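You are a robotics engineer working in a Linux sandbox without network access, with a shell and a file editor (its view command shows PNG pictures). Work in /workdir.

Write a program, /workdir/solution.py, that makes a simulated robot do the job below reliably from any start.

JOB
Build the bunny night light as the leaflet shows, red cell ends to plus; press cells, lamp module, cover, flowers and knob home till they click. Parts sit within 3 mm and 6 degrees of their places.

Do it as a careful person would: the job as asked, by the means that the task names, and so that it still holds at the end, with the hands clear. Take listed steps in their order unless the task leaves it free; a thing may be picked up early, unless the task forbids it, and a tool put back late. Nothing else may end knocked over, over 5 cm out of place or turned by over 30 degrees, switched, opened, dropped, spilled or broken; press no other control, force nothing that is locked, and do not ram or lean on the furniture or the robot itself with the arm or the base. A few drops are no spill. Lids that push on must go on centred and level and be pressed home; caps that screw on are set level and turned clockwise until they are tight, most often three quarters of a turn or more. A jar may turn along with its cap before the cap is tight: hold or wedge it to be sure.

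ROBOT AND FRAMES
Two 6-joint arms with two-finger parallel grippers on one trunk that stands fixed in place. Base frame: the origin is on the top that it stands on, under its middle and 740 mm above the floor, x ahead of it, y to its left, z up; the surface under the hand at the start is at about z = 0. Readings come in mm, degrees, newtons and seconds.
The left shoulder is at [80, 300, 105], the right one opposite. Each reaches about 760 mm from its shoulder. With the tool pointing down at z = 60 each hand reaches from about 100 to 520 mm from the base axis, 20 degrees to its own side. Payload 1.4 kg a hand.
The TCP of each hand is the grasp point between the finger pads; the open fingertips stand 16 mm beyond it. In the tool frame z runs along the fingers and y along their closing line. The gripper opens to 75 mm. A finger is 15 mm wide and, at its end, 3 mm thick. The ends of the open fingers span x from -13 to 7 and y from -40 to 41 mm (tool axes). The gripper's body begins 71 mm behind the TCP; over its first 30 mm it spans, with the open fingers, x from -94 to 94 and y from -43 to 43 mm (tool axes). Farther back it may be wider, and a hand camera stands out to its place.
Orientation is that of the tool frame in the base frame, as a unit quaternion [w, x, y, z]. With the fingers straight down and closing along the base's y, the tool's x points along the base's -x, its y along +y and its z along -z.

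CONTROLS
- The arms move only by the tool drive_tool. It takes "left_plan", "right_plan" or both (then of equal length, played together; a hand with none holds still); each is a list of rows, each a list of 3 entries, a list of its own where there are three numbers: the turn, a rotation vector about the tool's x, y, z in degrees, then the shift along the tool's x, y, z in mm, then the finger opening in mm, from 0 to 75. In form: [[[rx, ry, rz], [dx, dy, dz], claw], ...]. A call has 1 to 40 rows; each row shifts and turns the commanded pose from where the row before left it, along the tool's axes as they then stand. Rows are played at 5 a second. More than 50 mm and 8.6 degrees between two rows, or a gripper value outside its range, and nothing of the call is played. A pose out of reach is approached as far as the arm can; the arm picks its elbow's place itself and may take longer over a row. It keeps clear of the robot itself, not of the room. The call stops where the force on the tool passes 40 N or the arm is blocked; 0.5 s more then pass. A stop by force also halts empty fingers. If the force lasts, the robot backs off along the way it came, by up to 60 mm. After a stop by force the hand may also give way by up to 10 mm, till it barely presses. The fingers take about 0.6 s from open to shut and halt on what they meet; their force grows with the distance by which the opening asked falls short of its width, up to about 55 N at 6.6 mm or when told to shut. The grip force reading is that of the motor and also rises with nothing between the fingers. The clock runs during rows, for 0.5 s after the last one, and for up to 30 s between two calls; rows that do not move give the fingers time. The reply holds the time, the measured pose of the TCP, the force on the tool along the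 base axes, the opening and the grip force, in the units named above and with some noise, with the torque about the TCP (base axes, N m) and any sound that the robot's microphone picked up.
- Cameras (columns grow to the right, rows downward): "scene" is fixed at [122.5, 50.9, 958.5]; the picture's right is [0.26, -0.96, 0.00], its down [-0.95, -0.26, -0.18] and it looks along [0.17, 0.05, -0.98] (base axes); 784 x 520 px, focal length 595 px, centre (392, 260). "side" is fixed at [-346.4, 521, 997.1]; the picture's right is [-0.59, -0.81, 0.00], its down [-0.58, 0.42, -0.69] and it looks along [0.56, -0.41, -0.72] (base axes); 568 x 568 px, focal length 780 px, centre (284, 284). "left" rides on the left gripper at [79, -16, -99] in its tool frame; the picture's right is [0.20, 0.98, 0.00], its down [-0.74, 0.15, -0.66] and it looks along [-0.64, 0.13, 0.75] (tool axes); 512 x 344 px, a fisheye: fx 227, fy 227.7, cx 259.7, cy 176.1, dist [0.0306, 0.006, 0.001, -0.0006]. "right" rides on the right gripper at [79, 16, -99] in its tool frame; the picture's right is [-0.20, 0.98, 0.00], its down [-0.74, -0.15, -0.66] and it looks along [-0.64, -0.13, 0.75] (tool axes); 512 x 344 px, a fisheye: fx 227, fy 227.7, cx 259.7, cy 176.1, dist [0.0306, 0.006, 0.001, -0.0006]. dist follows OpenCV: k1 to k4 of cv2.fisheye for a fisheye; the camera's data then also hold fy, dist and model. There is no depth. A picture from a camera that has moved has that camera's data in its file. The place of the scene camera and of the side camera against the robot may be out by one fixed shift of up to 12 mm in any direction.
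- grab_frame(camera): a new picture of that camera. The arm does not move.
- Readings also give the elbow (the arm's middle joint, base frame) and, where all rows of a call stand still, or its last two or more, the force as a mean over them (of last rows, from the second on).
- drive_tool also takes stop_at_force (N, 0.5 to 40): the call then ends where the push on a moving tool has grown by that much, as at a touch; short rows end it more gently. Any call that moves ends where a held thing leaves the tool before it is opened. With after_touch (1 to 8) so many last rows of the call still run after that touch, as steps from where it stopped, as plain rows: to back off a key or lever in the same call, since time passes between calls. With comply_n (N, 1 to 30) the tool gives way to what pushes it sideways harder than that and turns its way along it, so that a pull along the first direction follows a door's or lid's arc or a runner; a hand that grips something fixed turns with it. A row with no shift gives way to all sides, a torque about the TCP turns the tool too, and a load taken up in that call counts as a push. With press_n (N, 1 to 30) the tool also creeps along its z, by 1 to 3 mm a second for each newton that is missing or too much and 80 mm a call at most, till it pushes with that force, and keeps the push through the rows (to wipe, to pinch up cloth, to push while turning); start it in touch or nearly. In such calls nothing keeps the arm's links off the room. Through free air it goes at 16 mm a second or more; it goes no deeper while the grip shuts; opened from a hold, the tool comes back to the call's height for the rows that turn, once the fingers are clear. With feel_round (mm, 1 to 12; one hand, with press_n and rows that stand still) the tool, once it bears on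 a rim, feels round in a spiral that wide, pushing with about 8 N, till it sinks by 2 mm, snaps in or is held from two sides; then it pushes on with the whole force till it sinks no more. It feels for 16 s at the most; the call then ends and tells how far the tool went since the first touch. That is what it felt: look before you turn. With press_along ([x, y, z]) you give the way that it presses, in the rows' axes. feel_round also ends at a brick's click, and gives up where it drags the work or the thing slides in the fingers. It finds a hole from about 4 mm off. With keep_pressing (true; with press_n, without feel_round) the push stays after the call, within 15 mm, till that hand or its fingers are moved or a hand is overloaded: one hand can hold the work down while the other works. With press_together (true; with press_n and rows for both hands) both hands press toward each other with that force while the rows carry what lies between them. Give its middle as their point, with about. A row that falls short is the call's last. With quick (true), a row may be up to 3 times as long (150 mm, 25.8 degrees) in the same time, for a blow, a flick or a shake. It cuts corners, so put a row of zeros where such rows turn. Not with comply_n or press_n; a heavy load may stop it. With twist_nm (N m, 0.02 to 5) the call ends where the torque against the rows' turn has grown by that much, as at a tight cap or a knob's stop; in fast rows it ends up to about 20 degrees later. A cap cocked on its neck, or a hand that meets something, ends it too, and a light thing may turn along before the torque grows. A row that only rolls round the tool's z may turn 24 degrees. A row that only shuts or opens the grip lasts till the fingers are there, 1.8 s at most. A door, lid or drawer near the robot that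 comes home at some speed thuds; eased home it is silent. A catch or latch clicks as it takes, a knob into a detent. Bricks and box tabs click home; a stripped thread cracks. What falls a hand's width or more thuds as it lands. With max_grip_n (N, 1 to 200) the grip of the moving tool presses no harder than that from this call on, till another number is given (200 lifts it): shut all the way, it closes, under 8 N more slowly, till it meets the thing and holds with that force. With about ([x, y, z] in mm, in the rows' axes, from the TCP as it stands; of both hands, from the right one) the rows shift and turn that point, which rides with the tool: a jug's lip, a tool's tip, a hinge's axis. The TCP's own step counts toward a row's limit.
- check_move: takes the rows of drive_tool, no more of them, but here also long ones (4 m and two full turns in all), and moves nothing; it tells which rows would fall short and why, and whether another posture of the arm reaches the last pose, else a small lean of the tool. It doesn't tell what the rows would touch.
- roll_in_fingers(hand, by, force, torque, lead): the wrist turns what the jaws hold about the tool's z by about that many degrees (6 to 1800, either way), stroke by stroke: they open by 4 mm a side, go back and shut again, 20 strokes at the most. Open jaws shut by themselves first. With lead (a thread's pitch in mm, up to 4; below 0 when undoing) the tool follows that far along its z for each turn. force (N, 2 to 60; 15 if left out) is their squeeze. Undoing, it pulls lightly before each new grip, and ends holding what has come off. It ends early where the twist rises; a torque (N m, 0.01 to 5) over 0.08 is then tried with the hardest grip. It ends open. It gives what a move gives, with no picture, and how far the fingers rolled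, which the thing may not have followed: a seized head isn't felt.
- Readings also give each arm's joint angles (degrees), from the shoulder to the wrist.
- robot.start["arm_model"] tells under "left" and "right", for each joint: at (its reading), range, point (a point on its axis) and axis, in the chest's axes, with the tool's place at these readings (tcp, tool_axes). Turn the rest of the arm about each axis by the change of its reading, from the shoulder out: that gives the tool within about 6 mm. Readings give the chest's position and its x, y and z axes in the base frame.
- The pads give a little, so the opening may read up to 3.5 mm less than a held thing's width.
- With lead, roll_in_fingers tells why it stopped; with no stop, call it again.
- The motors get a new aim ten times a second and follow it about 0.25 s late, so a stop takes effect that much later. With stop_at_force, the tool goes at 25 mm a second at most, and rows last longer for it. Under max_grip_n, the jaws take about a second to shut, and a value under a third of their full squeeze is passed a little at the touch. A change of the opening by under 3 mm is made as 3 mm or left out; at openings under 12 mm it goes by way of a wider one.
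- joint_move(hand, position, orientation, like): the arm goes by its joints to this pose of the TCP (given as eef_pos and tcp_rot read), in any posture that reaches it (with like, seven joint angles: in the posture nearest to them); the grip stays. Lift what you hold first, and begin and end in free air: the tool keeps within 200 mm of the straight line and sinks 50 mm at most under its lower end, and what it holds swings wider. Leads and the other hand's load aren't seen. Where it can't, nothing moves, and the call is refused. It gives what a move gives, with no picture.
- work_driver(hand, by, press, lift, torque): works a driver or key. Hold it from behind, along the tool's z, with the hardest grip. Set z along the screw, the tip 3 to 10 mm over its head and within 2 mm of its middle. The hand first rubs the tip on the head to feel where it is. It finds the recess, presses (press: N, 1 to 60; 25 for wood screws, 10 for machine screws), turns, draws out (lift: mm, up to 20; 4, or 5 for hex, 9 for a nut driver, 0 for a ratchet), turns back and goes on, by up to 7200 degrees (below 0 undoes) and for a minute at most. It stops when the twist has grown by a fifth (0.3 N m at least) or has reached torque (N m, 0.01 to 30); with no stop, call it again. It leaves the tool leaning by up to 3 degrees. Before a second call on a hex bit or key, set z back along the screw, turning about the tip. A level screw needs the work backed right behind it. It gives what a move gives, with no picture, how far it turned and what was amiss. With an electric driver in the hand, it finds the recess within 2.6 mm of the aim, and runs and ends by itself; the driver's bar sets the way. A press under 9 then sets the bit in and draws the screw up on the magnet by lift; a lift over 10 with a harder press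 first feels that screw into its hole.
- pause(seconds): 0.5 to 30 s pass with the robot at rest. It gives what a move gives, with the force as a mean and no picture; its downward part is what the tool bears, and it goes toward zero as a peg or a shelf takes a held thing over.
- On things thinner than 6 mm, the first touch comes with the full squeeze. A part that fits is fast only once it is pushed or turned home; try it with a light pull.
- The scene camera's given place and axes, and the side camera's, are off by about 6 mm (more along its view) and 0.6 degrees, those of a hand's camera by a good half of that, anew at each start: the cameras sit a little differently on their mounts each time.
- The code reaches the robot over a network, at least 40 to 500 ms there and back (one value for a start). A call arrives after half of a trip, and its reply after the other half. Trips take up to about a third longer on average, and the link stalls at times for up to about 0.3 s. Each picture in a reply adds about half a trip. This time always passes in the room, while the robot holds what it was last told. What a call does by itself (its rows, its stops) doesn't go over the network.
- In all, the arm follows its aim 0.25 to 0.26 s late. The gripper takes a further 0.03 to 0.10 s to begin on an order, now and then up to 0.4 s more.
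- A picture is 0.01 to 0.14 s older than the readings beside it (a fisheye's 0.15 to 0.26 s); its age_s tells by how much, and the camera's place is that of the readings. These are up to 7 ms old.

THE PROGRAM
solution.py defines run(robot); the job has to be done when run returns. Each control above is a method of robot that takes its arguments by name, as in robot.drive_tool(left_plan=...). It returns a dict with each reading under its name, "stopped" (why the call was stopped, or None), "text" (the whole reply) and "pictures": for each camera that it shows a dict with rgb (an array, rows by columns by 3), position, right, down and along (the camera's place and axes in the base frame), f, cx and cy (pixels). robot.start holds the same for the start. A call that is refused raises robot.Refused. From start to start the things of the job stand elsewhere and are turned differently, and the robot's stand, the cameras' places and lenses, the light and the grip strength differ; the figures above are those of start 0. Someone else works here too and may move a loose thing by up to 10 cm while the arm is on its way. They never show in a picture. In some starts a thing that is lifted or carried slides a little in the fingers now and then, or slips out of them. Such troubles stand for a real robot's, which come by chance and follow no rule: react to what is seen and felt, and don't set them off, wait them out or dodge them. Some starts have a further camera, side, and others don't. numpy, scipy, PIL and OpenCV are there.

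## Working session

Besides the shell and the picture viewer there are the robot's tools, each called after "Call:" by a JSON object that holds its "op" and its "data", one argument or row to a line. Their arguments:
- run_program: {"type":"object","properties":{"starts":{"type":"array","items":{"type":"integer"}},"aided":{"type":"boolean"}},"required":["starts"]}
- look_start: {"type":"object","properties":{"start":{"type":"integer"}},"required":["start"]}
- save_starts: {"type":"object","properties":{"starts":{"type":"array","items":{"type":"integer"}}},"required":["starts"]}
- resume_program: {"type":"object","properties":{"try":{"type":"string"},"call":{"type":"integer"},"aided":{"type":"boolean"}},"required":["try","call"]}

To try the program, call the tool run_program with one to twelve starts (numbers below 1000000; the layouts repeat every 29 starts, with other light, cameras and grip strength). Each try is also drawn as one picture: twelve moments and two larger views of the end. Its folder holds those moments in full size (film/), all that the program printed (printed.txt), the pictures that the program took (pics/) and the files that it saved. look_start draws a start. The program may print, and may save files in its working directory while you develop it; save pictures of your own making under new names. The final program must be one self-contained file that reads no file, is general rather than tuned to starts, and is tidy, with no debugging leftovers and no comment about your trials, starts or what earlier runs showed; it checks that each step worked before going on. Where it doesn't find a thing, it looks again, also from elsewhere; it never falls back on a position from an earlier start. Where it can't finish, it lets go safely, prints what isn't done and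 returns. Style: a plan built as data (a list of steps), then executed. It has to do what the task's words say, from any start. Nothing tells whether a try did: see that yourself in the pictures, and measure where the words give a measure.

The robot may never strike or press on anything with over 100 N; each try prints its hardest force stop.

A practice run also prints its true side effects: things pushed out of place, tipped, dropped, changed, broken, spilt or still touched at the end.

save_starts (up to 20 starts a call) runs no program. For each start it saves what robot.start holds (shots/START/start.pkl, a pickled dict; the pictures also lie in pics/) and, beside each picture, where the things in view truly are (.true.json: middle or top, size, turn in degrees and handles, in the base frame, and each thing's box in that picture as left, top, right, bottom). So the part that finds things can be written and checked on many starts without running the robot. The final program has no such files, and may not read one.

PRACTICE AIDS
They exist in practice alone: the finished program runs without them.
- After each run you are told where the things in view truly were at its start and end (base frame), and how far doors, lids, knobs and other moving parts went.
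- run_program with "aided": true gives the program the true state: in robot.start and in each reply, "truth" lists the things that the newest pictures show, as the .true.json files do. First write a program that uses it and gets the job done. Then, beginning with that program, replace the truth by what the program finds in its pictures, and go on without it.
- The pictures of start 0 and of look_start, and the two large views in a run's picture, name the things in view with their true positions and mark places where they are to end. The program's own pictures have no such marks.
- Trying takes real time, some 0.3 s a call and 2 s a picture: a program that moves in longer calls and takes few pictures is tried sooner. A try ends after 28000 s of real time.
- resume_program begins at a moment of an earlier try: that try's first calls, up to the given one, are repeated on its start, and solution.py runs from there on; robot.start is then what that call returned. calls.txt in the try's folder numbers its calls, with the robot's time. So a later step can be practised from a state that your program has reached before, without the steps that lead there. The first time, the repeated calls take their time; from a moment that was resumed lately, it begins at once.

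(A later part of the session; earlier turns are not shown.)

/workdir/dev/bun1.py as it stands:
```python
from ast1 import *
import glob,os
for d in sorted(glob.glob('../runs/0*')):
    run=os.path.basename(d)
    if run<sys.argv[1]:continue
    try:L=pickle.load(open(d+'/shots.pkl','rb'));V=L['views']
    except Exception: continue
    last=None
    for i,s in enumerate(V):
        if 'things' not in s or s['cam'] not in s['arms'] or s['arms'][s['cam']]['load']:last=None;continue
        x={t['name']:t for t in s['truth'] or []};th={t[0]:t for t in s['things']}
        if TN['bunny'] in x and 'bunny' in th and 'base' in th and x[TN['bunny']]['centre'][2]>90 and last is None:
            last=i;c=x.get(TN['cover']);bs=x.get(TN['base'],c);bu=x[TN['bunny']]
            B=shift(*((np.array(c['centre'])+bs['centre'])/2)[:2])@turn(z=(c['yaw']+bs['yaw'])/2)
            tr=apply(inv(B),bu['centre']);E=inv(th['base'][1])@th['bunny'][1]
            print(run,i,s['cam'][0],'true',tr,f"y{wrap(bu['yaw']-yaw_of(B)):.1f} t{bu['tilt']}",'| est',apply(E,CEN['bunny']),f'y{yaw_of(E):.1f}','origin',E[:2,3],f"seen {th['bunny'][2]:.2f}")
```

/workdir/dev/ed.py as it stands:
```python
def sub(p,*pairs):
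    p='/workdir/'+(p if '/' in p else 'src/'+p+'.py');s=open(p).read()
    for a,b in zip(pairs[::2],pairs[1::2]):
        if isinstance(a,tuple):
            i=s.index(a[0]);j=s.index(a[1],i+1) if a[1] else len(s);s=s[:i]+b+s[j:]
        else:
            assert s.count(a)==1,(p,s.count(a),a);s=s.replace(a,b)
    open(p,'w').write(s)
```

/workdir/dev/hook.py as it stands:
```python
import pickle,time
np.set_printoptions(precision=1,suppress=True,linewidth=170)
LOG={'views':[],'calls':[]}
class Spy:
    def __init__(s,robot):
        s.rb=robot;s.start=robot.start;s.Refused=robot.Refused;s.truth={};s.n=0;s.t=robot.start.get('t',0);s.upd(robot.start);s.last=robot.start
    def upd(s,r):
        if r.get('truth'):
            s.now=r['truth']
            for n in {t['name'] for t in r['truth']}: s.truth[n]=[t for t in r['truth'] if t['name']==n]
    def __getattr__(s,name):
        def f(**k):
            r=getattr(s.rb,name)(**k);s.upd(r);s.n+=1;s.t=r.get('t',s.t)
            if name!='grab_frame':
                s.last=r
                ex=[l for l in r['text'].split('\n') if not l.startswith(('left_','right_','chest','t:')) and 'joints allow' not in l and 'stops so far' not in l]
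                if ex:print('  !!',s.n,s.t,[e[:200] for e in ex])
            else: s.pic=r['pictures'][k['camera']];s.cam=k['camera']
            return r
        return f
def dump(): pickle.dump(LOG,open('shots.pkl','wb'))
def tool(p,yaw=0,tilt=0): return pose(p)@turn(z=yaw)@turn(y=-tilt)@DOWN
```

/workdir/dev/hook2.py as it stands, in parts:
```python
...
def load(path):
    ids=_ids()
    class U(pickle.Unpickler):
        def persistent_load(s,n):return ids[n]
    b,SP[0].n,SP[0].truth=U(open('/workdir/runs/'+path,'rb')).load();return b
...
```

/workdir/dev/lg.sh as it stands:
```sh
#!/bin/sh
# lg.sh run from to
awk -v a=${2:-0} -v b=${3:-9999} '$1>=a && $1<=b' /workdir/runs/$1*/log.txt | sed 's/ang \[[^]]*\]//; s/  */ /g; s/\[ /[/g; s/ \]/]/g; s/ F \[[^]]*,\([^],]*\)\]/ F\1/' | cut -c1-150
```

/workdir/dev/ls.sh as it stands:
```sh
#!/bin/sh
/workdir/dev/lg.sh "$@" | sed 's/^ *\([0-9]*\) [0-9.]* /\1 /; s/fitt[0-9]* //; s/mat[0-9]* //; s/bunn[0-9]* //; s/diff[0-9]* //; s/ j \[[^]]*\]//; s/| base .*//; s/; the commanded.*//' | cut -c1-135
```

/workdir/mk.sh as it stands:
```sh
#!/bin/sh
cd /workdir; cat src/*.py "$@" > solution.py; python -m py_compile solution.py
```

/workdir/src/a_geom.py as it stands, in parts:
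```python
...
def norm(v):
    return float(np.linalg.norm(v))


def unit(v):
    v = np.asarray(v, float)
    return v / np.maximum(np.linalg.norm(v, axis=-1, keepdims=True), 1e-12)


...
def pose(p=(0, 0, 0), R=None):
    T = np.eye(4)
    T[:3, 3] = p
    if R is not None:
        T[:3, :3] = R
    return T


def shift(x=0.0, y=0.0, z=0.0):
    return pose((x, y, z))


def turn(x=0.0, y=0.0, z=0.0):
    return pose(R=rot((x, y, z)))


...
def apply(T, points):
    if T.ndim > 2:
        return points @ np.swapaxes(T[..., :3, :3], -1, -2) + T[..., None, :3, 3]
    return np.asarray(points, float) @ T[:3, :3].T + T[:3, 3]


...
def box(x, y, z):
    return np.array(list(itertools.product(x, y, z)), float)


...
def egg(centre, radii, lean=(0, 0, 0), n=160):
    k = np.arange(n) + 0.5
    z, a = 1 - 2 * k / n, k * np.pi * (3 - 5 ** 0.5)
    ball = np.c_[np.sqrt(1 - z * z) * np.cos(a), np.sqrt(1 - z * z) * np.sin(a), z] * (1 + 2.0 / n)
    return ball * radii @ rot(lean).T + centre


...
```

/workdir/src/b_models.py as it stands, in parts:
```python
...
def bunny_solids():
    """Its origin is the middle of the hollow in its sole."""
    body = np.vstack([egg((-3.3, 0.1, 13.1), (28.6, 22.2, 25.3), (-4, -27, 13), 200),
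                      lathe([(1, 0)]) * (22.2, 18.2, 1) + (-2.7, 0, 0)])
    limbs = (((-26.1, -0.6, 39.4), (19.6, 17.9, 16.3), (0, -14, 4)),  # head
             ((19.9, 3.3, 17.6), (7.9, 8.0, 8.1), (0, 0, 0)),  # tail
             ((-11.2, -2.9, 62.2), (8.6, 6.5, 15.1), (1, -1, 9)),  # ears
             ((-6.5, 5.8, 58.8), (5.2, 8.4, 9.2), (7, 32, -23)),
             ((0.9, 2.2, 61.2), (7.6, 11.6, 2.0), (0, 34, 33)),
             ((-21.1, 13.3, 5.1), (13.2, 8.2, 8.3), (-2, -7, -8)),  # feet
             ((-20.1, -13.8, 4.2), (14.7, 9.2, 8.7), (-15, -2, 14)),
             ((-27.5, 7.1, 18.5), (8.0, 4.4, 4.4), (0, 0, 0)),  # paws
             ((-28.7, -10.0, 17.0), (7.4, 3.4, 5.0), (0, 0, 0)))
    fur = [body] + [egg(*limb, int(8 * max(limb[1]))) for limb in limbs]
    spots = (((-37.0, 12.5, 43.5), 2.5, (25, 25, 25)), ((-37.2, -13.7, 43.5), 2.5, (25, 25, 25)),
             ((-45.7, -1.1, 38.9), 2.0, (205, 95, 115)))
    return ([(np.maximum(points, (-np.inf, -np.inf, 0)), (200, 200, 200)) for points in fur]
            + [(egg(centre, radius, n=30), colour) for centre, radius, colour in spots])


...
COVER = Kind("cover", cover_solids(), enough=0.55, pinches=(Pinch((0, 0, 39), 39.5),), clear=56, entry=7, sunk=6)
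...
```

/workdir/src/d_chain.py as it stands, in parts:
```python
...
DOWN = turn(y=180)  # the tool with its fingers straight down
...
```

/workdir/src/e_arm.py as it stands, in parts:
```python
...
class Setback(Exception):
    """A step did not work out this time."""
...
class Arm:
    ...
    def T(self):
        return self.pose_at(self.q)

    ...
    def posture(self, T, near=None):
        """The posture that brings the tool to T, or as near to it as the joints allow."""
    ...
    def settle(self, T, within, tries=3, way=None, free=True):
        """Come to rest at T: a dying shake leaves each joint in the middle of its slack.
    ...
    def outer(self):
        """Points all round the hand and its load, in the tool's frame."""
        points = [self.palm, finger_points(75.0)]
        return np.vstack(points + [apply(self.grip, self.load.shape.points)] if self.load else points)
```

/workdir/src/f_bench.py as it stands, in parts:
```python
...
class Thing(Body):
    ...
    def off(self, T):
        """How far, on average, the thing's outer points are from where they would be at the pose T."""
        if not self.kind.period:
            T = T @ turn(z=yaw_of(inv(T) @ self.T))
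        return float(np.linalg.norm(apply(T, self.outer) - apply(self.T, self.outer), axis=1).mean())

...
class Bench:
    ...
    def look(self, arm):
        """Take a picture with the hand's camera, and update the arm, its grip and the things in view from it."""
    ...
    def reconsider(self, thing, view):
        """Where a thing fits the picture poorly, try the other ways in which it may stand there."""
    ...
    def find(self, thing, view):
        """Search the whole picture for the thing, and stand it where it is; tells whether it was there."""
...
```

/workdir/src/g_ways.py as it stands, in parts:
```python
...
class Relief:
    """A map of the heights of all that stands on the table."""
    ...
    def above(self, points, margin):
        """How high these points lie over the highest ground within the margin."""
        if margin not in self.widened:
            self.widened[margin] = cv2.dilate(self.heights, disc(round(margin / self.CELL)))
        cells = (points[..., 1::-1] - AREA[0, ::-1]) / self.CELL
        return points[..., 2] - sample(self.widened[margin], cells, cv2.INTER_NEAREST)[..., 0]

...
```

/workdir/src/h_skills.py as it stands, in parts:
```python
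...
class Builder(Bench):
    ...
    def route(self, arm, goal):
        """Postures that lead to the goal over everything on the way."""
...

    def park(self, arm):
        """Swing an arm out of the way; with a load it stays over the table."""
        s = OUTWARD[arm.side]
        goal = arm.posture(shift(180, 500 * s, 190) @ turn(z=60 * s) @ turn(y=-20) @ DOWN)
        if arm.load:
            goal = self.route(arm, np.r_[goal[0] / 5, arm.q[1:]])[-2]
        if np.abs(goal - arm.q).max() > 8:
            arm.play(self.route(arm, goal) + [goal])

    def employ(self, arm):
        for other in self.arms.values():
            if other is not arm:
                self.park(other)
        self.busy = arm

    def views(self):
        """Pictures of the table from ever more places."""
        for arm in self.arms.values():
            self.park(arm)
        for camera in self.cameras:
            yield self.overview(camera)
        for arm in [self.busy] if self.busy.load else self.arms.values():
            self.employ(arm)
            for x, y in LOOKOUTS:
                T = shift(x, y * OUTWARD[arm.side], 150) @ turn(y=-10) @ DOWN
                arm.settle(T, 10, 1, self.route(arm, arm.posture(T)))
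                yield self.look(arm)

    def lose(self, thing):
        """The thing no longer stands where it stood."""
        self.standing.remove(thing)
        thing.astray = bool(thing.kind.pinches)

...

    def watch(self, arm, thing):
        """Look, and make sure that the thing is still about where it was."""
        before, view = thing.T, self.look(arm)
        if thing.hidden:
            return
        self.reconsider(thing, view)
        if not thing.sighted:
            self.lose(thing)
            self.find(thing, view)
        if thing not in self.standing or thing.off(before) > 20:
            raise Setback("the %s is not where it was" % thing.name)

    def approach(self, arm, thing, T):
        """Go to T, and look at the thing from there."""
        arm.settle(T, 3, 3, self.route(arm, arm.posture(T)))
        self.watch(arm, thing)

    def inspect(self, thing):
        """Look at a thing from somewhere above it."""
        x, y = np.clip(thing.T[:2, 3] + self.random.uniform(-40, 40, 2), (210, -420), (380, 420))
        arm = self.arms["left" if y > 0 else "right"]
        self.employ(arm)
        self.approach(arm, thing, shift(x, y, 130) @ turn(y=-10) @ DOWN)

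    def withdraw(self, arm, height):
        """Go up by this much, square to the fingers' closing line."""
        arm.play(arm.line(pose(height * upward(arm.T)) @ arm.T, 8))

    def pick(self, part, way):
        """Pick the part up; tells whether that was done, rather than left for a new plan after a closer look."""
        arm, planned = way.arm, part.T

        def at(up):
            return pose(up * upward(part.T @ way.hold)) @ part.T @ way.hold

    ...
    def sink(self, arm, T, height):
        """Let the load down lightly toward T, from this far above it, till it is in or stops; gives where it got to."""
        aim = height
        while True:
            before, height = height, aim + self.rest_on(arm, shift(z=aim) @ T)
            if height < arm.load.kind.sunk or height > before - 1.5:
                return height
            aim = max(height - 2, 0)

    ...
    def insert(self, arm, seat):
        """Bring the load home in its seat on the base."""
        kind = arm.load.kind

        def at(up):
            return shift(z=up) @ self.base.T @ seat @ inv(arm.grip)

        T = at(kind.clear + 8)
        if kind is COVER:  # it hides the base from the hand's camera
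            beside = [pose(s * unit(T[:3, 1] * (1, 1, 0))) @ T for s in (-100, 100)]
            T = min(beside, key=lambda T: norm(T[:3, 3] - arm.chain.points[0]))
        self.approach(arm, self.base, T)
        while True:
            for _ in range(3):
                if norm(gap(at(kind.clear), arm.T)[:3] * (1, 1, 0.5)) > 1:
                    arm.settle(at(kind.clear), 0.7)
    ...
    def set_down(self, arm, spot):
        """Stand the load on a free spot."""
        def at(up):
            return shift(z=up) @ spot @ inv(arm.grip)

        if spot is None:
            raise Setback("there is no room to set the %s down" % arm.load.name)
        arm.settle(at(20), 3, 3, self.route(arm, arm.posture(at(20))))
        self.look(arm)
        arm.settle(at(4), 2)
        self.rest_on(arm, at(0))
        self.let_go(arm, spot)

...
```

View /workdir/dev/v1.png

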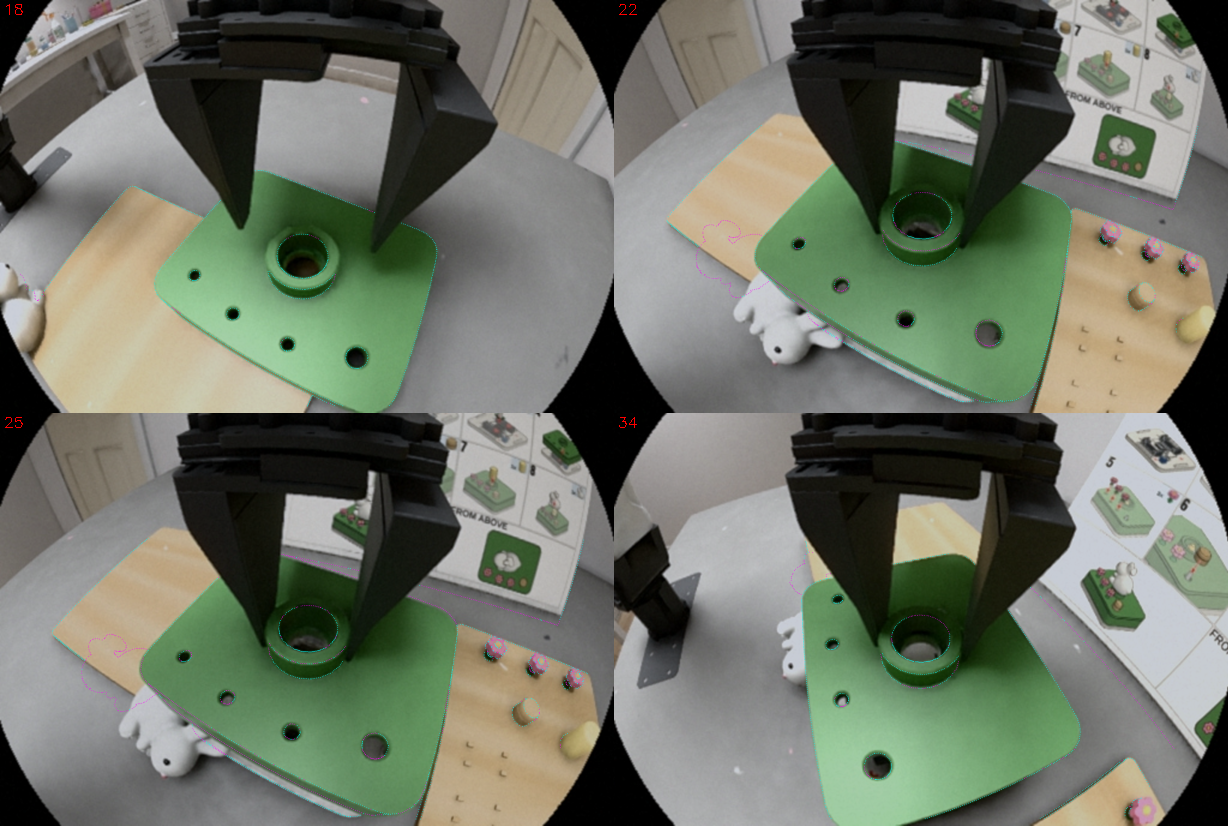

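View /workdir/dev/v.png

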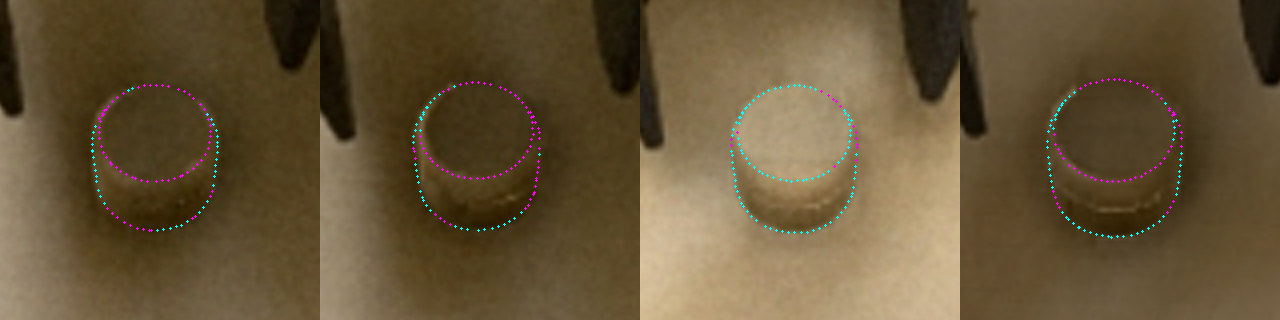

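```bash
cd /workdir/dev; awk '$1>=196' ../runs/032_start166/log.txt | sed 's/  */ /g; s/\[ /[/g; s/fitt[0-9]* //; s/mat[0-9]* //; s/flow[0-9]* //g; s/| base.*//' | cut -c1-150; ./ls.sh 032_start169 173 180; python bun1.py 031
```

```text
198 484.5 look#47 l j [0.1 -0.8 -0.3] base86 bunn83 diff90 
198 484.5 DONE diffuser [302.6 151. 63.4] y29 t0 TRUE [304 152 64] y-57 t0 
198 484.5 PICK left effort 37 tool [-0.2 0.1 -1. ] bunny [210. 298. 45.7] y156 t16 TRUE [211 298 45] y154 t16
200 493.2 look#48 l j [1. 0.1 -1.9] base88 bunn85 
202 497.3 look#49 l j [1.1 0.1 -1. ] base72 bunn75 
204 501.1 picked w 45.6 grip err [0.6 0.1 -0.6 -0.2 0. 0. ]
204 501.1 INSERT base [302.6 150.9 29. ] y-91 t0 TRUE [303 152 29] y-90 t0
206 508.1 look#50 l j [0.1 1.2 0.5] base92 | held 0.96/48 ERR [-2.9 2.7 4.5] y2 t2/1 GRIP [1.4 0.1 -3.1 -0.1 -1.6 0.8]
208 511.3 look#51 l j [-0.4 -0.3 -0.1] base95 | held 0.93/43 ERR [-2. 3.1 4.2] y2 t0/2
210 517.2 rest -1.0 off [0.4 1.8 20. ] ang [0.6 -0. 0.3] F [0.6, -0.1, 0.8] w 45.6
213 524.9 rest -4.8 off [-1. 1.1 16.1] ang [0.7 0.7 0.1] F [0.7, 0.0, -0.1] w 45.6
214 527.3 rest -7.4 off [-1.9 1.3 6.6] ang [1.2 0.9 0.3] F [0.5, 0.5, -1.4] w 45.6
215 529.9 rest 0.2 off [0.3 -1.2 4.9] ang [0.3 -0.1 -0. ] F [-0.3, -0.6, 0.8] w 45.6
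216 532.2 rest 1.8 off [0.5 -1.5 4.8] ang [0.2 -0.3 -0. ] F [-0.5, 1.3, 4.0] w 45.4
218 537.4 rest 0.1 off [0.9 -1.4 4.8] ang [0.2 -0.1 0.1] F [-0.1, -0.2, 2.1] w 45.4
220 542.7 rest 0.4 off [-0.5 -0.3 5.2] ang [0.2 -0.4 0.2] F [-0.8, -0.4, 1.0] w 45.4
222 548.0 rest -0.2 off [0.4 0.5 5. ] ang [0.1 0.4 0.1] F [0.2, -0.3, 1.4] w 45.4
224 553.3 rest 0.1 off [-0.2 -1.7 5.1] ang [0.2 -0.1 0.1] F [0.1, 0.9, 0.1] w 45.4
226 558.6 rest -0.2 off [-0.9 1.8 4.8] ang [0.2 -0. 0.2] F [-0.1, -0.7, 2.0] w 45.4
228 563.9 rest -0.1 off [1. -1.3 4.8] ang [0. 0.2 0.2] F [2.0, 0.4, 1.8] w 45.4
229 566.3 rest 4.6 off [1.3 -1.5 4.7] ang [-0.3 -0.6 0.2] F [-0.3, 0.4, 4.4] w 45.4
229 566.3 let go off [1.3 -1.5 4.7] ang [-0.3 -0.6 0.2] F [-0.3, 0.4, 4.4] w 45.4
232 570.2 look#52 l j [-0.2 0.7 -0.6] base92 bunn78 
233 570.2 look#53 l j [-0.2 0.1 0.4] base94 bunn80 
233 570.2 >> bunny: the bunny does not sit in its place
235 573.3 PICK left effort 2 tool [0. 0. -1.] bunny [302.3 159.1 97.9] y-88 t0 TRUE [302 159 98] y-88 t0
238 585.9 look#54 l j [-1. -0.1 0.3] base91 bunn92 
240 590.8 look#55 l j [0.2 -0.7 -0.4] base86 bunn77 
242 593.8 look#56 l j [0.1 0.4 -0.3] base86 bunn80 
244 597.5 picked w 42.7 grip err [1.8 -0. 1. 0.1 0.3 -0.2]
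244 597.5 INSERT base [302.6 151.2 28.9] y-91 t0 TRUE [303 151 29] y-90 t0
246 600.6 look#57 l j [-0. 0.4 0.3] base83 | held 0.78/109 ERR [0.1 -1.2 1.2] y3 t0/1
250 608.4 look#58 l j [-0.2 -0.5 0. ] base86 | held 0.76/111 ERR [0.7 -0.7 -0.3] y0 t0/1 GRIP [-1.1 0.1 1.8 -0.4 -0. -2.3]
253 613.9 look#59 l j [-0.1 -0.2 0.1] base85 | held 0.81/113 ERR [0.4 -0.6 -0.9] y-0 t0/1
255 619.7 rest -3.4 off [-1.1 -1.3 17.6] ang [-0.3 0.5 -0.2] F [-1.1, 0.6, -0.4] w 42.7
256 622.0 rest -4.0 off [-0.8 -1.9 11.6] ang [-0.3 0.6 -0.2] F [0.1, -0.1, -0.1] w 42.7
257 624.4 rest -3.7 off [-1.3 -0.8 5.9] ang [-0.3 0.7 -0.1] F [-1.0, 0.5, -1.4] w 42.7
258 626.7 rest -3.7 off [-0.8 -0.6 0.2] ang [-0.1 0.6 -0.1] F [-0.1, -1.4, -0.7] w 42.7
259 629.1 rest -0.4 off [-1. -1. -0.4] ang [-0.4 0.1 -0.1] F [1.2, -1.3, 1.5] w 42.7
263 639.0 let go off [0.7 -0.3 -0.1] ang [-0.1 -0.2 -0. ] F [0.2, -0.5, -0.3] w 42.7
266 642.5 look#60 l j [-0.3 0.2 -0.1] base90 bunn89 
266 642.5 DONE bunny [302.4 161. 97.9] y-91 t0 TRUE [303 161 98] y-90 t0 
267 649.7 >> The night light is built.
267 649.7 cpu 53.776186118
173 DONE knob [240.9 25. 55.4] y-36 t0 TRUE [242 26 56] y-126 t0 
173 PICK right effort 0 tool [0. -0. -1.] diffuser [339.9 -177.7 26.5] y-0 t0 TRUE [378 -197 27] y-65 t0
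175 look#39 r 
175 find diffuser [377.6 -198.1 26.6] y-2 t1 TRUE [378 -197 27] y-65 t0 seen 0.88
175 >> diffuser: the diffuser is not where it was
177 PICK right effort 3 tool [-0. 0. -1.] diffuser [377.6 -198.1 26.6] y-2 t1 TRUE [378 -197 27] y-65 t0
179 look#40 r base80 
031_start148 76 l true [-8.06  0.3  98.  ] y0.0 t0 | est [-8.73  0.73 98.  ] y0.4 origin [1.13 1.21] seen 0.82
031_start153 57 l true [-9.95 -1.05 98.  ] y-1.0 t0 | est [-8.96 -1.02 98.  ] y-0.2 origin [ 0.92 -0.72] seen 0.82
032_start149 81 l true [-9.05  0.21 98.  ] y-1.0 t0 | est [-9.86  0.62 97.97] y-0.8 origin [0.04 0.88] seen 0.91
032_start156 68 l true [-8.03  0.72 98.  ] y0.0 t0 | est [-9.09  1.21 97.99] y0.2 origin [0.82 1.61] seen 0.90
032_start158 60 l true [-10.05   0.12  98.  ] y1.0 t0 | est [-10.11   1.01  98.  ] y1.0 origin [-0.24  1.58] seen 0.87
032_start159 53 l true [-9.  0. 98.] y-1.0 t0 | est [-9.29  0.19 98.01] y-0.3 origin [0.57 0.46] seen 0.88
032_start166 52 l true [-7.99 -1.07 98.  ] y2.5 t0 | est [-8.08 -0.28 97.97] y2.7 origin [1.76 0.6 ] seen 0.78
032_start166 60 l true [-10.    -0.09  98.  ] y0.5 t0 | est [-9.97  1.07 97.99] y0.7 origin [-0.11  1.6 ] seen 0.89
032_start169 49 l true [-9.06  0.05 98.  ] y1.0 t0 | est [-9.03  0.43 97.99] y0.9 origin [0.86 0.92] seen 0.85
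```

```bash
cd /workdir/dev && ./q <<'E'
from ed import *
sub('e_arm',
 '''        return np.vstack(points + [apply(self.grip, self.load.shape.points)] if self.load else points)
''','''        if self.load:
            points.append(apply(self.grip, box(*np.linspace(self.load.outer.min(0), self.load.outer.max(0), 5).T)))
        return np.vstack(points)
''')
sub('b_models',
 '''    return ([(np.maximum(points, (-np.inf, -np.inf, 0)), (200, 200, 200)) for points in fur]
            + [(egg(centre, radius, n=30), colour) for centre, radius, colour in spots])
''','''    solids = ([(np.maximum(points, (-np.inf, -np.inf, 0)), (200, 200, 200)) for points in fur]
              + [(egg(centre, radius, n=30), colour) for centre, radius, colour in spots])
    return [(points - hollow, colour) for points, colour in solids]
''',
 '''    body = np.vstack([egg((-3.3''','''    hollow = (0.2, -0.5, 0)
    body = np.vstack([egg((-3.3''')
sub('h_skills',
 '''    def park(self, arm):''','''    def travel(self, arm, T):
        arm.settle(T, 3, 3, self.route(arm, arm.posture(T)))

    def raised(self, arm, T):
        """T, or as far above it as the hand and its load have to be to touch nothing."""
        room = Relief(self.standing).above(apply(T, arm.outer()), 25).min()
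        return shift(z=max(15 - room, 0)) @ T

    def beside(self, arm, T, distance):
        """A free pose to the side of T, from which the hand's camera sees what is under T."""
        sides = [pose(s * unit(T[:3, 1] * (1, 1, 0))) @ T for s in (-distance, distance)]
        return self.raised(arm, min(sides, key=lambda T: abs(norm(T[:2, 3] - arm.chain.points[0, :2]) - 280)))

    def park(self, arm):''',
 '''                arm.settle(T, 10, 1, self.route(arm, arm.posture(T)))
''','''                self.travel(arm, self.raised(arm, T))
''',
 ('    def watch(','    def withdraw('),'''    def watch(self, arm, thing):
        """Look, and make sure that the thing is still about where it was."""
        before, here, view = thing.T, arm.T, self.look(arm)
        if thing.hidden:
            return
        self.reconsider(thing, view)
        unseen = not thing.sighted
        if unseen:  # it may only be lost in the hand's shadow
            self.travel(arm, self.beside(arm, shift(z=25) @ here, 70))
            view = self.look(arm)
            self.reconsider(thing, view)
        if not thing.sighted:
            self.lose(thing)
            self.find(thing, view)
        if thing not in self.standing or thing.off(before) > 20:
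            raise Setback("the %s is not where it was" % thing.name)
        if unseen:
            self.travel(arm, here)

    def approach(self, arm, thing, T):
        """Go to T, and look at the thing from there."""
        self.travel(arm, T)
        self.watch(arm, thing)

    def inspect(self, thing):
        """Look at a thing from somewhere above it."""
        x, y = np.clip(thing.T[:2, 3] + self.random.uniform(-40, 40, 2), (210, -420), (380, 420))
        arm = self.arms["left" if y > 0 else "right"]
        self.employ(arm)
        self.approach(arm, thing, self.raised(arm, shift(x, y, 130) @ turn(y=-10) @ DOWN))

''',
 ('        T = at(kind.clear + 8)','        while True:\n            for _ in range(3)'),'''        if kind is COVER:  # from above its place, it hides the base
            self.approach(arm, self.base, self.beside(arm, at(kind.clear + 8), 100))
        self.approach(arm, self.base, at(kind.clear + 8))
''',
 '''        arm.settle(at(20), 3, 3, self.route(arm, arm.posture(at(20))))
''','''        self.travel(arm, at(20))
''')
E
grep -n "def box" -A2 ../src/a_geom.py; cat ../src/c_vision.py
```

```text
116:def box(x, y, z):
117-    return np.array(list(itertools.product(x, y, z)), float)
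118-


# ----------------------------------------------------------------------------
# Vision: shapes are drawn into pictures and their edges fitted to the real ones.
# ----------------------------------------------------------------------------

VEIL = 70.0  # added to a colour, it makes the camera's response to shade about proportional
SHADE = 0.35  # light and shade can change the step in brightness at an edge by this much
DUSK = 1.6  # and a tall thing close under the hand can look this much darker


class Body:
    """A shape at the pose T; the last fit saw the part `seen` of its `edges`."""

    def __init__(self, shape, T):
        self.shape, self.T, self.prior = shape, T, T
        self.seen, self.edges = 0.0, 0

    @property
    def merit(self):
        return self.seen * (self.seen * self.edges) ** 0.2

    def correct(self, d):
        self.T = nudge(self.T, d)


class View:
    """A picture with its lens, and the pose T of its camera."""

    def __init__(self, picture):
        u, _, vt = np.linalg.svd(np.c_[picture["right"], picture["down"], picture["along"]])
        self.T = self.prior = self.given = pose(picture["position"], u @ vt)
        self.f = np.array([picture["f"], picture.get("fy", picture["f"])], float)
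        self.centre = np.array([picture["cx"], picture["cy"]], float)
        self.dist = np.array(picture["dist"], float) if picture.get("model") == "fisheye" else None
        self.rgb = balanced(picture["rgb"])
        self.tones = tone(cv2.GaussianBlur(self.rgb, (0, 0), 0.8)).astype(np.float32)
        self.size = np.array(self.rgb.shape[1::-1])
        self.spacing = 2.0 if self.dist is None else 3.0  # pixels between the points of an edge
        self.screens = []  # (shape, pose in the camera's frame) of what stands in the way
        self.terms = {}  # how the camera's pose follows from the belief

    def bend(self, angle):
        return angle * np.polyval(np.r_[self.dist[::-1], 1.0], angle ** 2)

    def project(self, points, T=None):
        T = self.T if T is None else T
        p = (np.asarray(points, float) - T[:3, 3]) @ T[:3, :3]
        if self.dist is None:
            return p[..., :2] / np.maximum(p[..., 2:], 1e-6) * self.f + self.centre
        r = np.maximum(np.hypot(p[..., 0], p[..., 1]), 1e-9)
        return p[..., :2] * (self.bend(np.arctan2(r, p[..., 2])) / r)[..., None] * self.f + self.centre

    def rays(self, pixels):
        m = (np.asarray(pixels, float) - self.centre) / self.f
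        r = np.maximum(np.linalg.norm(m, axis=-1, keepdims=True), 1e-9)
        angle = np.arctan(r)
        if self.dist is not None:
            angle = r
            for _ in range(5):
                angle = angle * r / self.bend(angle)
        return np.concatenate([m / r * np.sin(angle), np.cos(angle)], -1) @ self.T[:3, :3].T

    def on_level(self, pixels, z):
        """Where the rays through these pixels meet the height z."""
        rays, eye = self.rays(pixels), self.T[:3, 3]
        return eye + rays * ((z - eye[2]) / np.minimum(rays[..., 2], -1e-6))[..., None]

    def shows(self, pixels, margin=3):
        inside = ((pixels > margin) & (pixels < self.size - 1 - margin)).all(-1)
        if self.dist is not None:
            inside &= np.linalg.norm(pixels - self.centre, axis=-1) < 0.485 * self.size[0] - margin
        return inside

    def screened(self):
        """An image of a quarter of the size: 1 where something stands in the way."""
        pixels = np.dstack(np.meshgrid(*(np.arange(0, n, 4) for n in self.size)))
        return np.float32(self.cast([], pixels.reshape(-1, 2))[1] >= 0).reshape(pixels.shape[:2])

    def cast(self, bodies, pixels):
        """For each pixel: the depth, the body (-1: none) and its shaded colour (NaN: unknown)."""
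        rays = self.rays(pixels)
        depth, owner, colour = np.full(len(rays), np.inf), np.full(len(rays), -1), np.full((len(rays), 3), np.nan)
        for k, body in enumerate(list(bodies) + [Body(shape, self.T @ T) for shape, T in self.screens]):
            R = body.T[:3, :3]
            d, which, normal = body.shape.cast(apply(inv(body.T), self.T[:3, 3]), rays @ R)
            hit = d < depth
            palette = np.array([solid[3] or (np.nan,) * 3 for solid in body.shape.solids], float)
            depth[hit], owner[hit] = d[hit], k
            light = 0.66 + 0.34 * np.maximum(normal[hit] @ R[2], -0.3)
            if body.shape.plain:
                light[:] = 0.9
            colour[hit] = (palette[which[hit]] + VEIL) * light[:, None] - VEIL
        return depth, owner, colour


def balanced(rgb):
    """The picture as floats, with the colour cast taken out and the grey table top at a set brightness."""
    image = np.asarray(rgb, np.float32)[..., :3]
    few = image[::4, ::4].reshape(-1, 3)
    few = few[(few.min(1) > 45) & (few.max(1) < 245)]
    if len(few) < 50:
        return image
    chroma = np.log(few[:, ::2] / few[:, 1:2])
    grey = np.zeros(2)
    for width in (0.16, 0.1, 0.06, 0.04, 0.04):
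        weight = np.exp(-0.5 * ((chroma - grey) ** 2).sum(1) / width ** 2) + 1e-9
        grey = weight @ chroma / weight.sum()
    order = np.argsort(few[:, 1])
    level = few[order, 1][np.searchsorted(np.cumsum(weight[order]), weight.sum() / 2)]
    gain = np.clip(140 / level, 0.8, 1.3) * np.exp([-grey[0], 0, -grey[1]])
    return image * gain.astype(np.float32)


def sample(image, pixels, how=cv2.INTER_LINEAR):
    flat = np.asarray(pixels, np.float32).reshape(-1, 2)
    padded = np.zeros((-(-len(flat) // 1024) * 1024 or 1024, 2), np.float32)
    padded[:len(flat)] = flat
    values = cv2.remap(image, padded.reshape(-1, 1024, 2), None, how, borderMode=cv2.BORDER_REPLICATE)
    return values.reshape(len(padded), -1)[:len(flat)].reshape(*pixels.shape[:-1], -1)


def tone(rgb):
    """Log brightness and two colour contrasts, which shade hardly changes."""
    r, g, b = np.moveaxis(np.log(np.maximum(rgb, 0) + VEIL), -1, 0)
    return np.stack([(r + g + b) / 2, 2.7 * (r - g), 2.7 * (g - b)], -1)


def unlike(seen, due):
    """How badly two tones agree (about 1 for plainly different things), forgiving light and shade."""
    light, u, v = np.moveaxis(seen - due, -1, 0)
    vivid = np.hypot(due[..., 1], due[..., 2])
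    paler = (u * due[..., 1] + v * due[..., 2]) / (vivid + 1e-6)
    return (light / 0.8) ** 2 + (paler / (0.32 + 0.45 * vivid)) ** 2 + (u * u + v * v - paler ** 2) / (0.32 + 0.15 * vivid) ** 2


class Edges:
    """The edges that a body should show in a view, with the tones on both of their sides."""

    def __init__(self, view, body, bodies, spacing=3.0, side=1.3):
        eye = view.T[:3, 3]
        points, tangents, solid = body.shape.outline(apply(inv(body.T), eye), spacing / view.f[0])
        world = apply(body.T, points)
        pixels = view.project(world)
        keep = view.shows(pixels, 5) & np.array([s[3] is not None for s in body.shape.solids])[solid]
        points, world, pixels = points[keep], world[keep], pixels[keep]
        run = unit(view.project(world + 0.05 * tangents[keep] @ body.T[:3, :3].T) - pixels)
        normal = np.c_[run[:, 1], -run[:, 0]]
        cast = view.cast(bodies, np.vstack([pixels, pixels - side * normal, pixels + side * normal]))
        depth, owner, colour = (c.reshape(3, len(pixels), *c.shape[1:]) for c in cast)
        tones, known = tone(colour[1:]), ~np.isnan(colour[1:, :, 0])
        keep = (depth[0] > np.linalg.norm(world - eye, axis=1) - 0.6) & (known | (owner[1:] < 0)).all(0)
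        keep &= (owner[1:] == list(bodies).index(body)).any(0)
        keep &= ~known.all(0) | (np.linalg.norm(tones[1] - tones[0], axis=1) > 0.15)
        self.view, self.body = view, body
        self.points, self.normal, self.tones = points[keep], normal[keep], tones[:, keep]
        self.dusk = (body.shape.plain & (depth[0, keep, None, None] < 175)) * np.array([DUSK, 0, 0])

    def pixels(self, T=None, camera=None):
        return self.view.project(apply(self.body.T if T is None else T, self.points), camera)

    def likeness(self, before, after):
        """How much the tones on both sides, given as (edge, try, 3), look like those of each edge."""
        dues = [due + np.clip(seen - due, -self.dusk, 0) for seen, due in zip((before, after), self.tones[:, :, None])]
        step, want = after - before, dues[1] - dues[0]
        want = unit(np.clip(step, want - (SHADE, 0, 0), want + (SHADE, 0, 0)))
        size = np.linalg.norm(step, axis=-1)
        agree = np.nan_to_num((step * want).sum(-1) / (size + 1e-6), nan=0.8).clip(0, 1) ** 2
        wrong = sum(np.nan_to_num(unlike(seen, due)) for seen, due in zip((before, after), dues))
        return agree * size / (size + 0.12) / (1 + wrong)

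    def scan(self, nudges, pivot, most=160, side=1.6):
        """How well the picture shows the body after each of these small nudges about the pivot."""
        some = copy.copy(self)
        every = slice(None, None, len(self.points) // most + 1)
        some.tones, some.dusk, normal = self.tones[:, every], self.dusk[every], self.normal[every, None]
        world = apply(self.body.T, self.points[every])
        slopes = np.concatenate([np.broadcast_to(np.eye(3), (len(world), 3, 3)),
                                 np.radians(np.cross(np.eye(3), (world - pivot)[:, None]))], 1)
        scores = []
        for batch in np.array_split(nudges, len(nudges) // 1000 + 1):
            pixels = self.view.project(world[:, None] + batch @ slopes)
            sides = (sample(self.view.tones, pixels + s * normal) for s in (-side, side))
            scores.append(np.where(self.view.shows(pixels), some.likeness(*sides), 0.05).mean(0))
        return np.concatenate(scores)

    def match(self, reach):
        """Find each edge along its normal, within `reach` pixels: sets where it was found and how surely."""
        steps = np.arange(-np.ceil(reach) - 2, np.ceil(reach) + 2.1, 0.5)
        start = self.pixels()
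        across, along = start[:, None] + steps[:, None] * self.normal[:, None], self.normal[:, None, ::-1] * (1, -1)
        rgb = np.mean([sample(self.view.rgb, across + k * self.view.spacing / 3 * along, cv2.INTER_CUBIC) for k in (-1, 0, 1)], 0)
        slope = np.linalg.norm(rgb[:, 4:-2] - rgb[:, 2:-4], axis=-1)
        quality = self.likeness(tone(rgb[:, :-6]), tone(rgb[:, 6:]))
        steps, rows = steps[4:-4], np.arange(len(start))
        low, mid, high = slope[:, :-2], slope[:, 1:-1], slope[:, 2:]
        score = ((mid >= low) & (mid > high)) * quality[:, 1:-1] * mid / (mid + 10.0)
        best = (score * np.exp(-0.5 * (steps / reach) ** 2)).argmax(1)
        low, mid, high = low[rows, best], mid[rows, best], high[rows, best]
        offset = steps[best] + 0.25 * ((high - low) / np.maximum(2 * mid - low - high, 1e-6)).clip(-1, 1)
        self.found, self.weight = start + offset[:, None] * self.normal, score[rows, best]

    def error(self, T=None, camera=None):
        return ((self.pixels(T, camera) - self.found) * self.normal).sum(1)


def fit(view, bodies, targets, free, spread, reach=(6, 4, 3, 2, 1.5)):
    """Move what is free (the view, or bodies) till the targets' edges lie on the picture.

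    `spread` is the covariance of the free poses about their priors. Sets how much of each target was seen, and
    returns the information that the picture holds about the free poses."""
    stiff, nudges = np.linalg.inv(spread), np.eye(6) * 0.02
    for k, width in enumerate(reach):
        if k % 2 == 0 or k == len(reach) - 1:
            sets = [e for e in (Edges(view, b, bodies, view.spacing) for b in targets) if len(e.points)]
        slopes = []
        for e in sets:
            e.match(width)
            error, J = e.error(), np.zeros((len(e.points), len(stiff)))
            for x, moved in ((e.body, e.error), (view, lambda T: e.error(camera=T))):
                if x in free:
                    J[:, 6 * free.index(x):][:, :6] = np.array([moved(nudge(x.T, d)) - error for d in nudges]).T / 0.02
            slopes.append(J)
        for scale in (0.7, 0.4, 0.25):
            information, pull = 0 * stiff, stiff @ np.concatenate([gap(x.prior, x.T) for x in free])
            for e, J in zip(sets, slopes):
                error = e.error()
                weight = e.weight / (1 + (error / (scale * width)) ** 2) ** 2 / max(0.5, 0.25 * width) ** 2
                information, pull = information + (J.T * weight) @ J, pull + J.T @ (weight * error)
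            for x, d in zip(free, np.linalg.solve(stiff + information, -pull).reshape(-1, 6)):
                x.T = nudge(x.T, d)
    for body in targets:
        good = [(e.weight > 0.05) & (np.abs(e.error()) < 1.0) for e in sets if e.body is body]
        body.edges = sum(map(len, good))
        body.seen = sum(g.sum() for g in good) / max(body.edges, 1)
    return information


def likeliest(sets, spread, pivot, draws=2000):
    """The nudge about the pivot, drawn from this covariance, with which the edges lie best on the picture."""
    random, root = np.random.default_rng(0), np.linalg.cholesky(spread + 1e-6 * np.eye(6))
    share = unit([len(e.points) ** 0.25 for e in sets]) ** 2
    best = np.zeros((1, 6))
    for width, side, count, keep in ((1.0, 3.0, draws, 12), (0.3, 2.2, 900, 6), (0.1, 1.6, 500, 1)):
        tries = np.vstack([best, best[np.arange(count) % len(best)] + width * random.normal(size=(count, 6))])
        scores = sum(w * e.scan(tries @ root.T, pivot, int(12 + 110 * w), side) for w, e in zip(share, sets))
        best = tries[np.argsort(-scores * np.exp(-0.015 * (tries ** 2).sum(1)))[:keep]]
    return root @ best[0]


class Belief:
    """One Gaussian over small corrections, six numbers each, to the poses of things, arms and cameras."""

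    def __init__(self):
        self.owners, self.P = [], np.zeros((0, 0))

    def loosen(self, owner, spread, keep=1.0):
        """Keep only this part of what is known about the owner, and add a spread to it."""
        if owner not in self.owners:
            self.owners.append(owner)
            self.P = np.pad(self.P, (0, 6))
        k = slice(6 * self.owners.index(owner), 6 * self.owners.index(owner) + 6)
        self.P[k] *= keep
        self.P[:, k] *= keep
        self.P[k, k] += np.diag(np.square(spread))

    def link(self, sums):
        """The matrix that gives some poses' corrections, each a sum {owner: factor} of those kept here."""
        return np.block([[terms.get(owner, np.zeros((6, 6))) for owner in self.owners] for terms in sums])

    def spread(self, link):
        return link @ self.P @ link.T

    def learn(self, link, change, information):
        """Take in a fit that moved the linked poses by `change`."""
        spread = self.spread(link)
        gain = np.linalg.solve(spread, link @ self.P).T
        self.P -= gain @ (spread - np.linalg.inv(np.linalg.inv(spread) + information)) @ gain.T
        self.P = (self.P + self.P.T) / 2
        for owner, d in zip(self.owners, (gain @ change).reshape(-1, 6)):
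            owner.correct(d)
```

```bash
cd /workdir; ./mk.sh dev/hook.py dev/hook2.py
```

```text
(no output)
```

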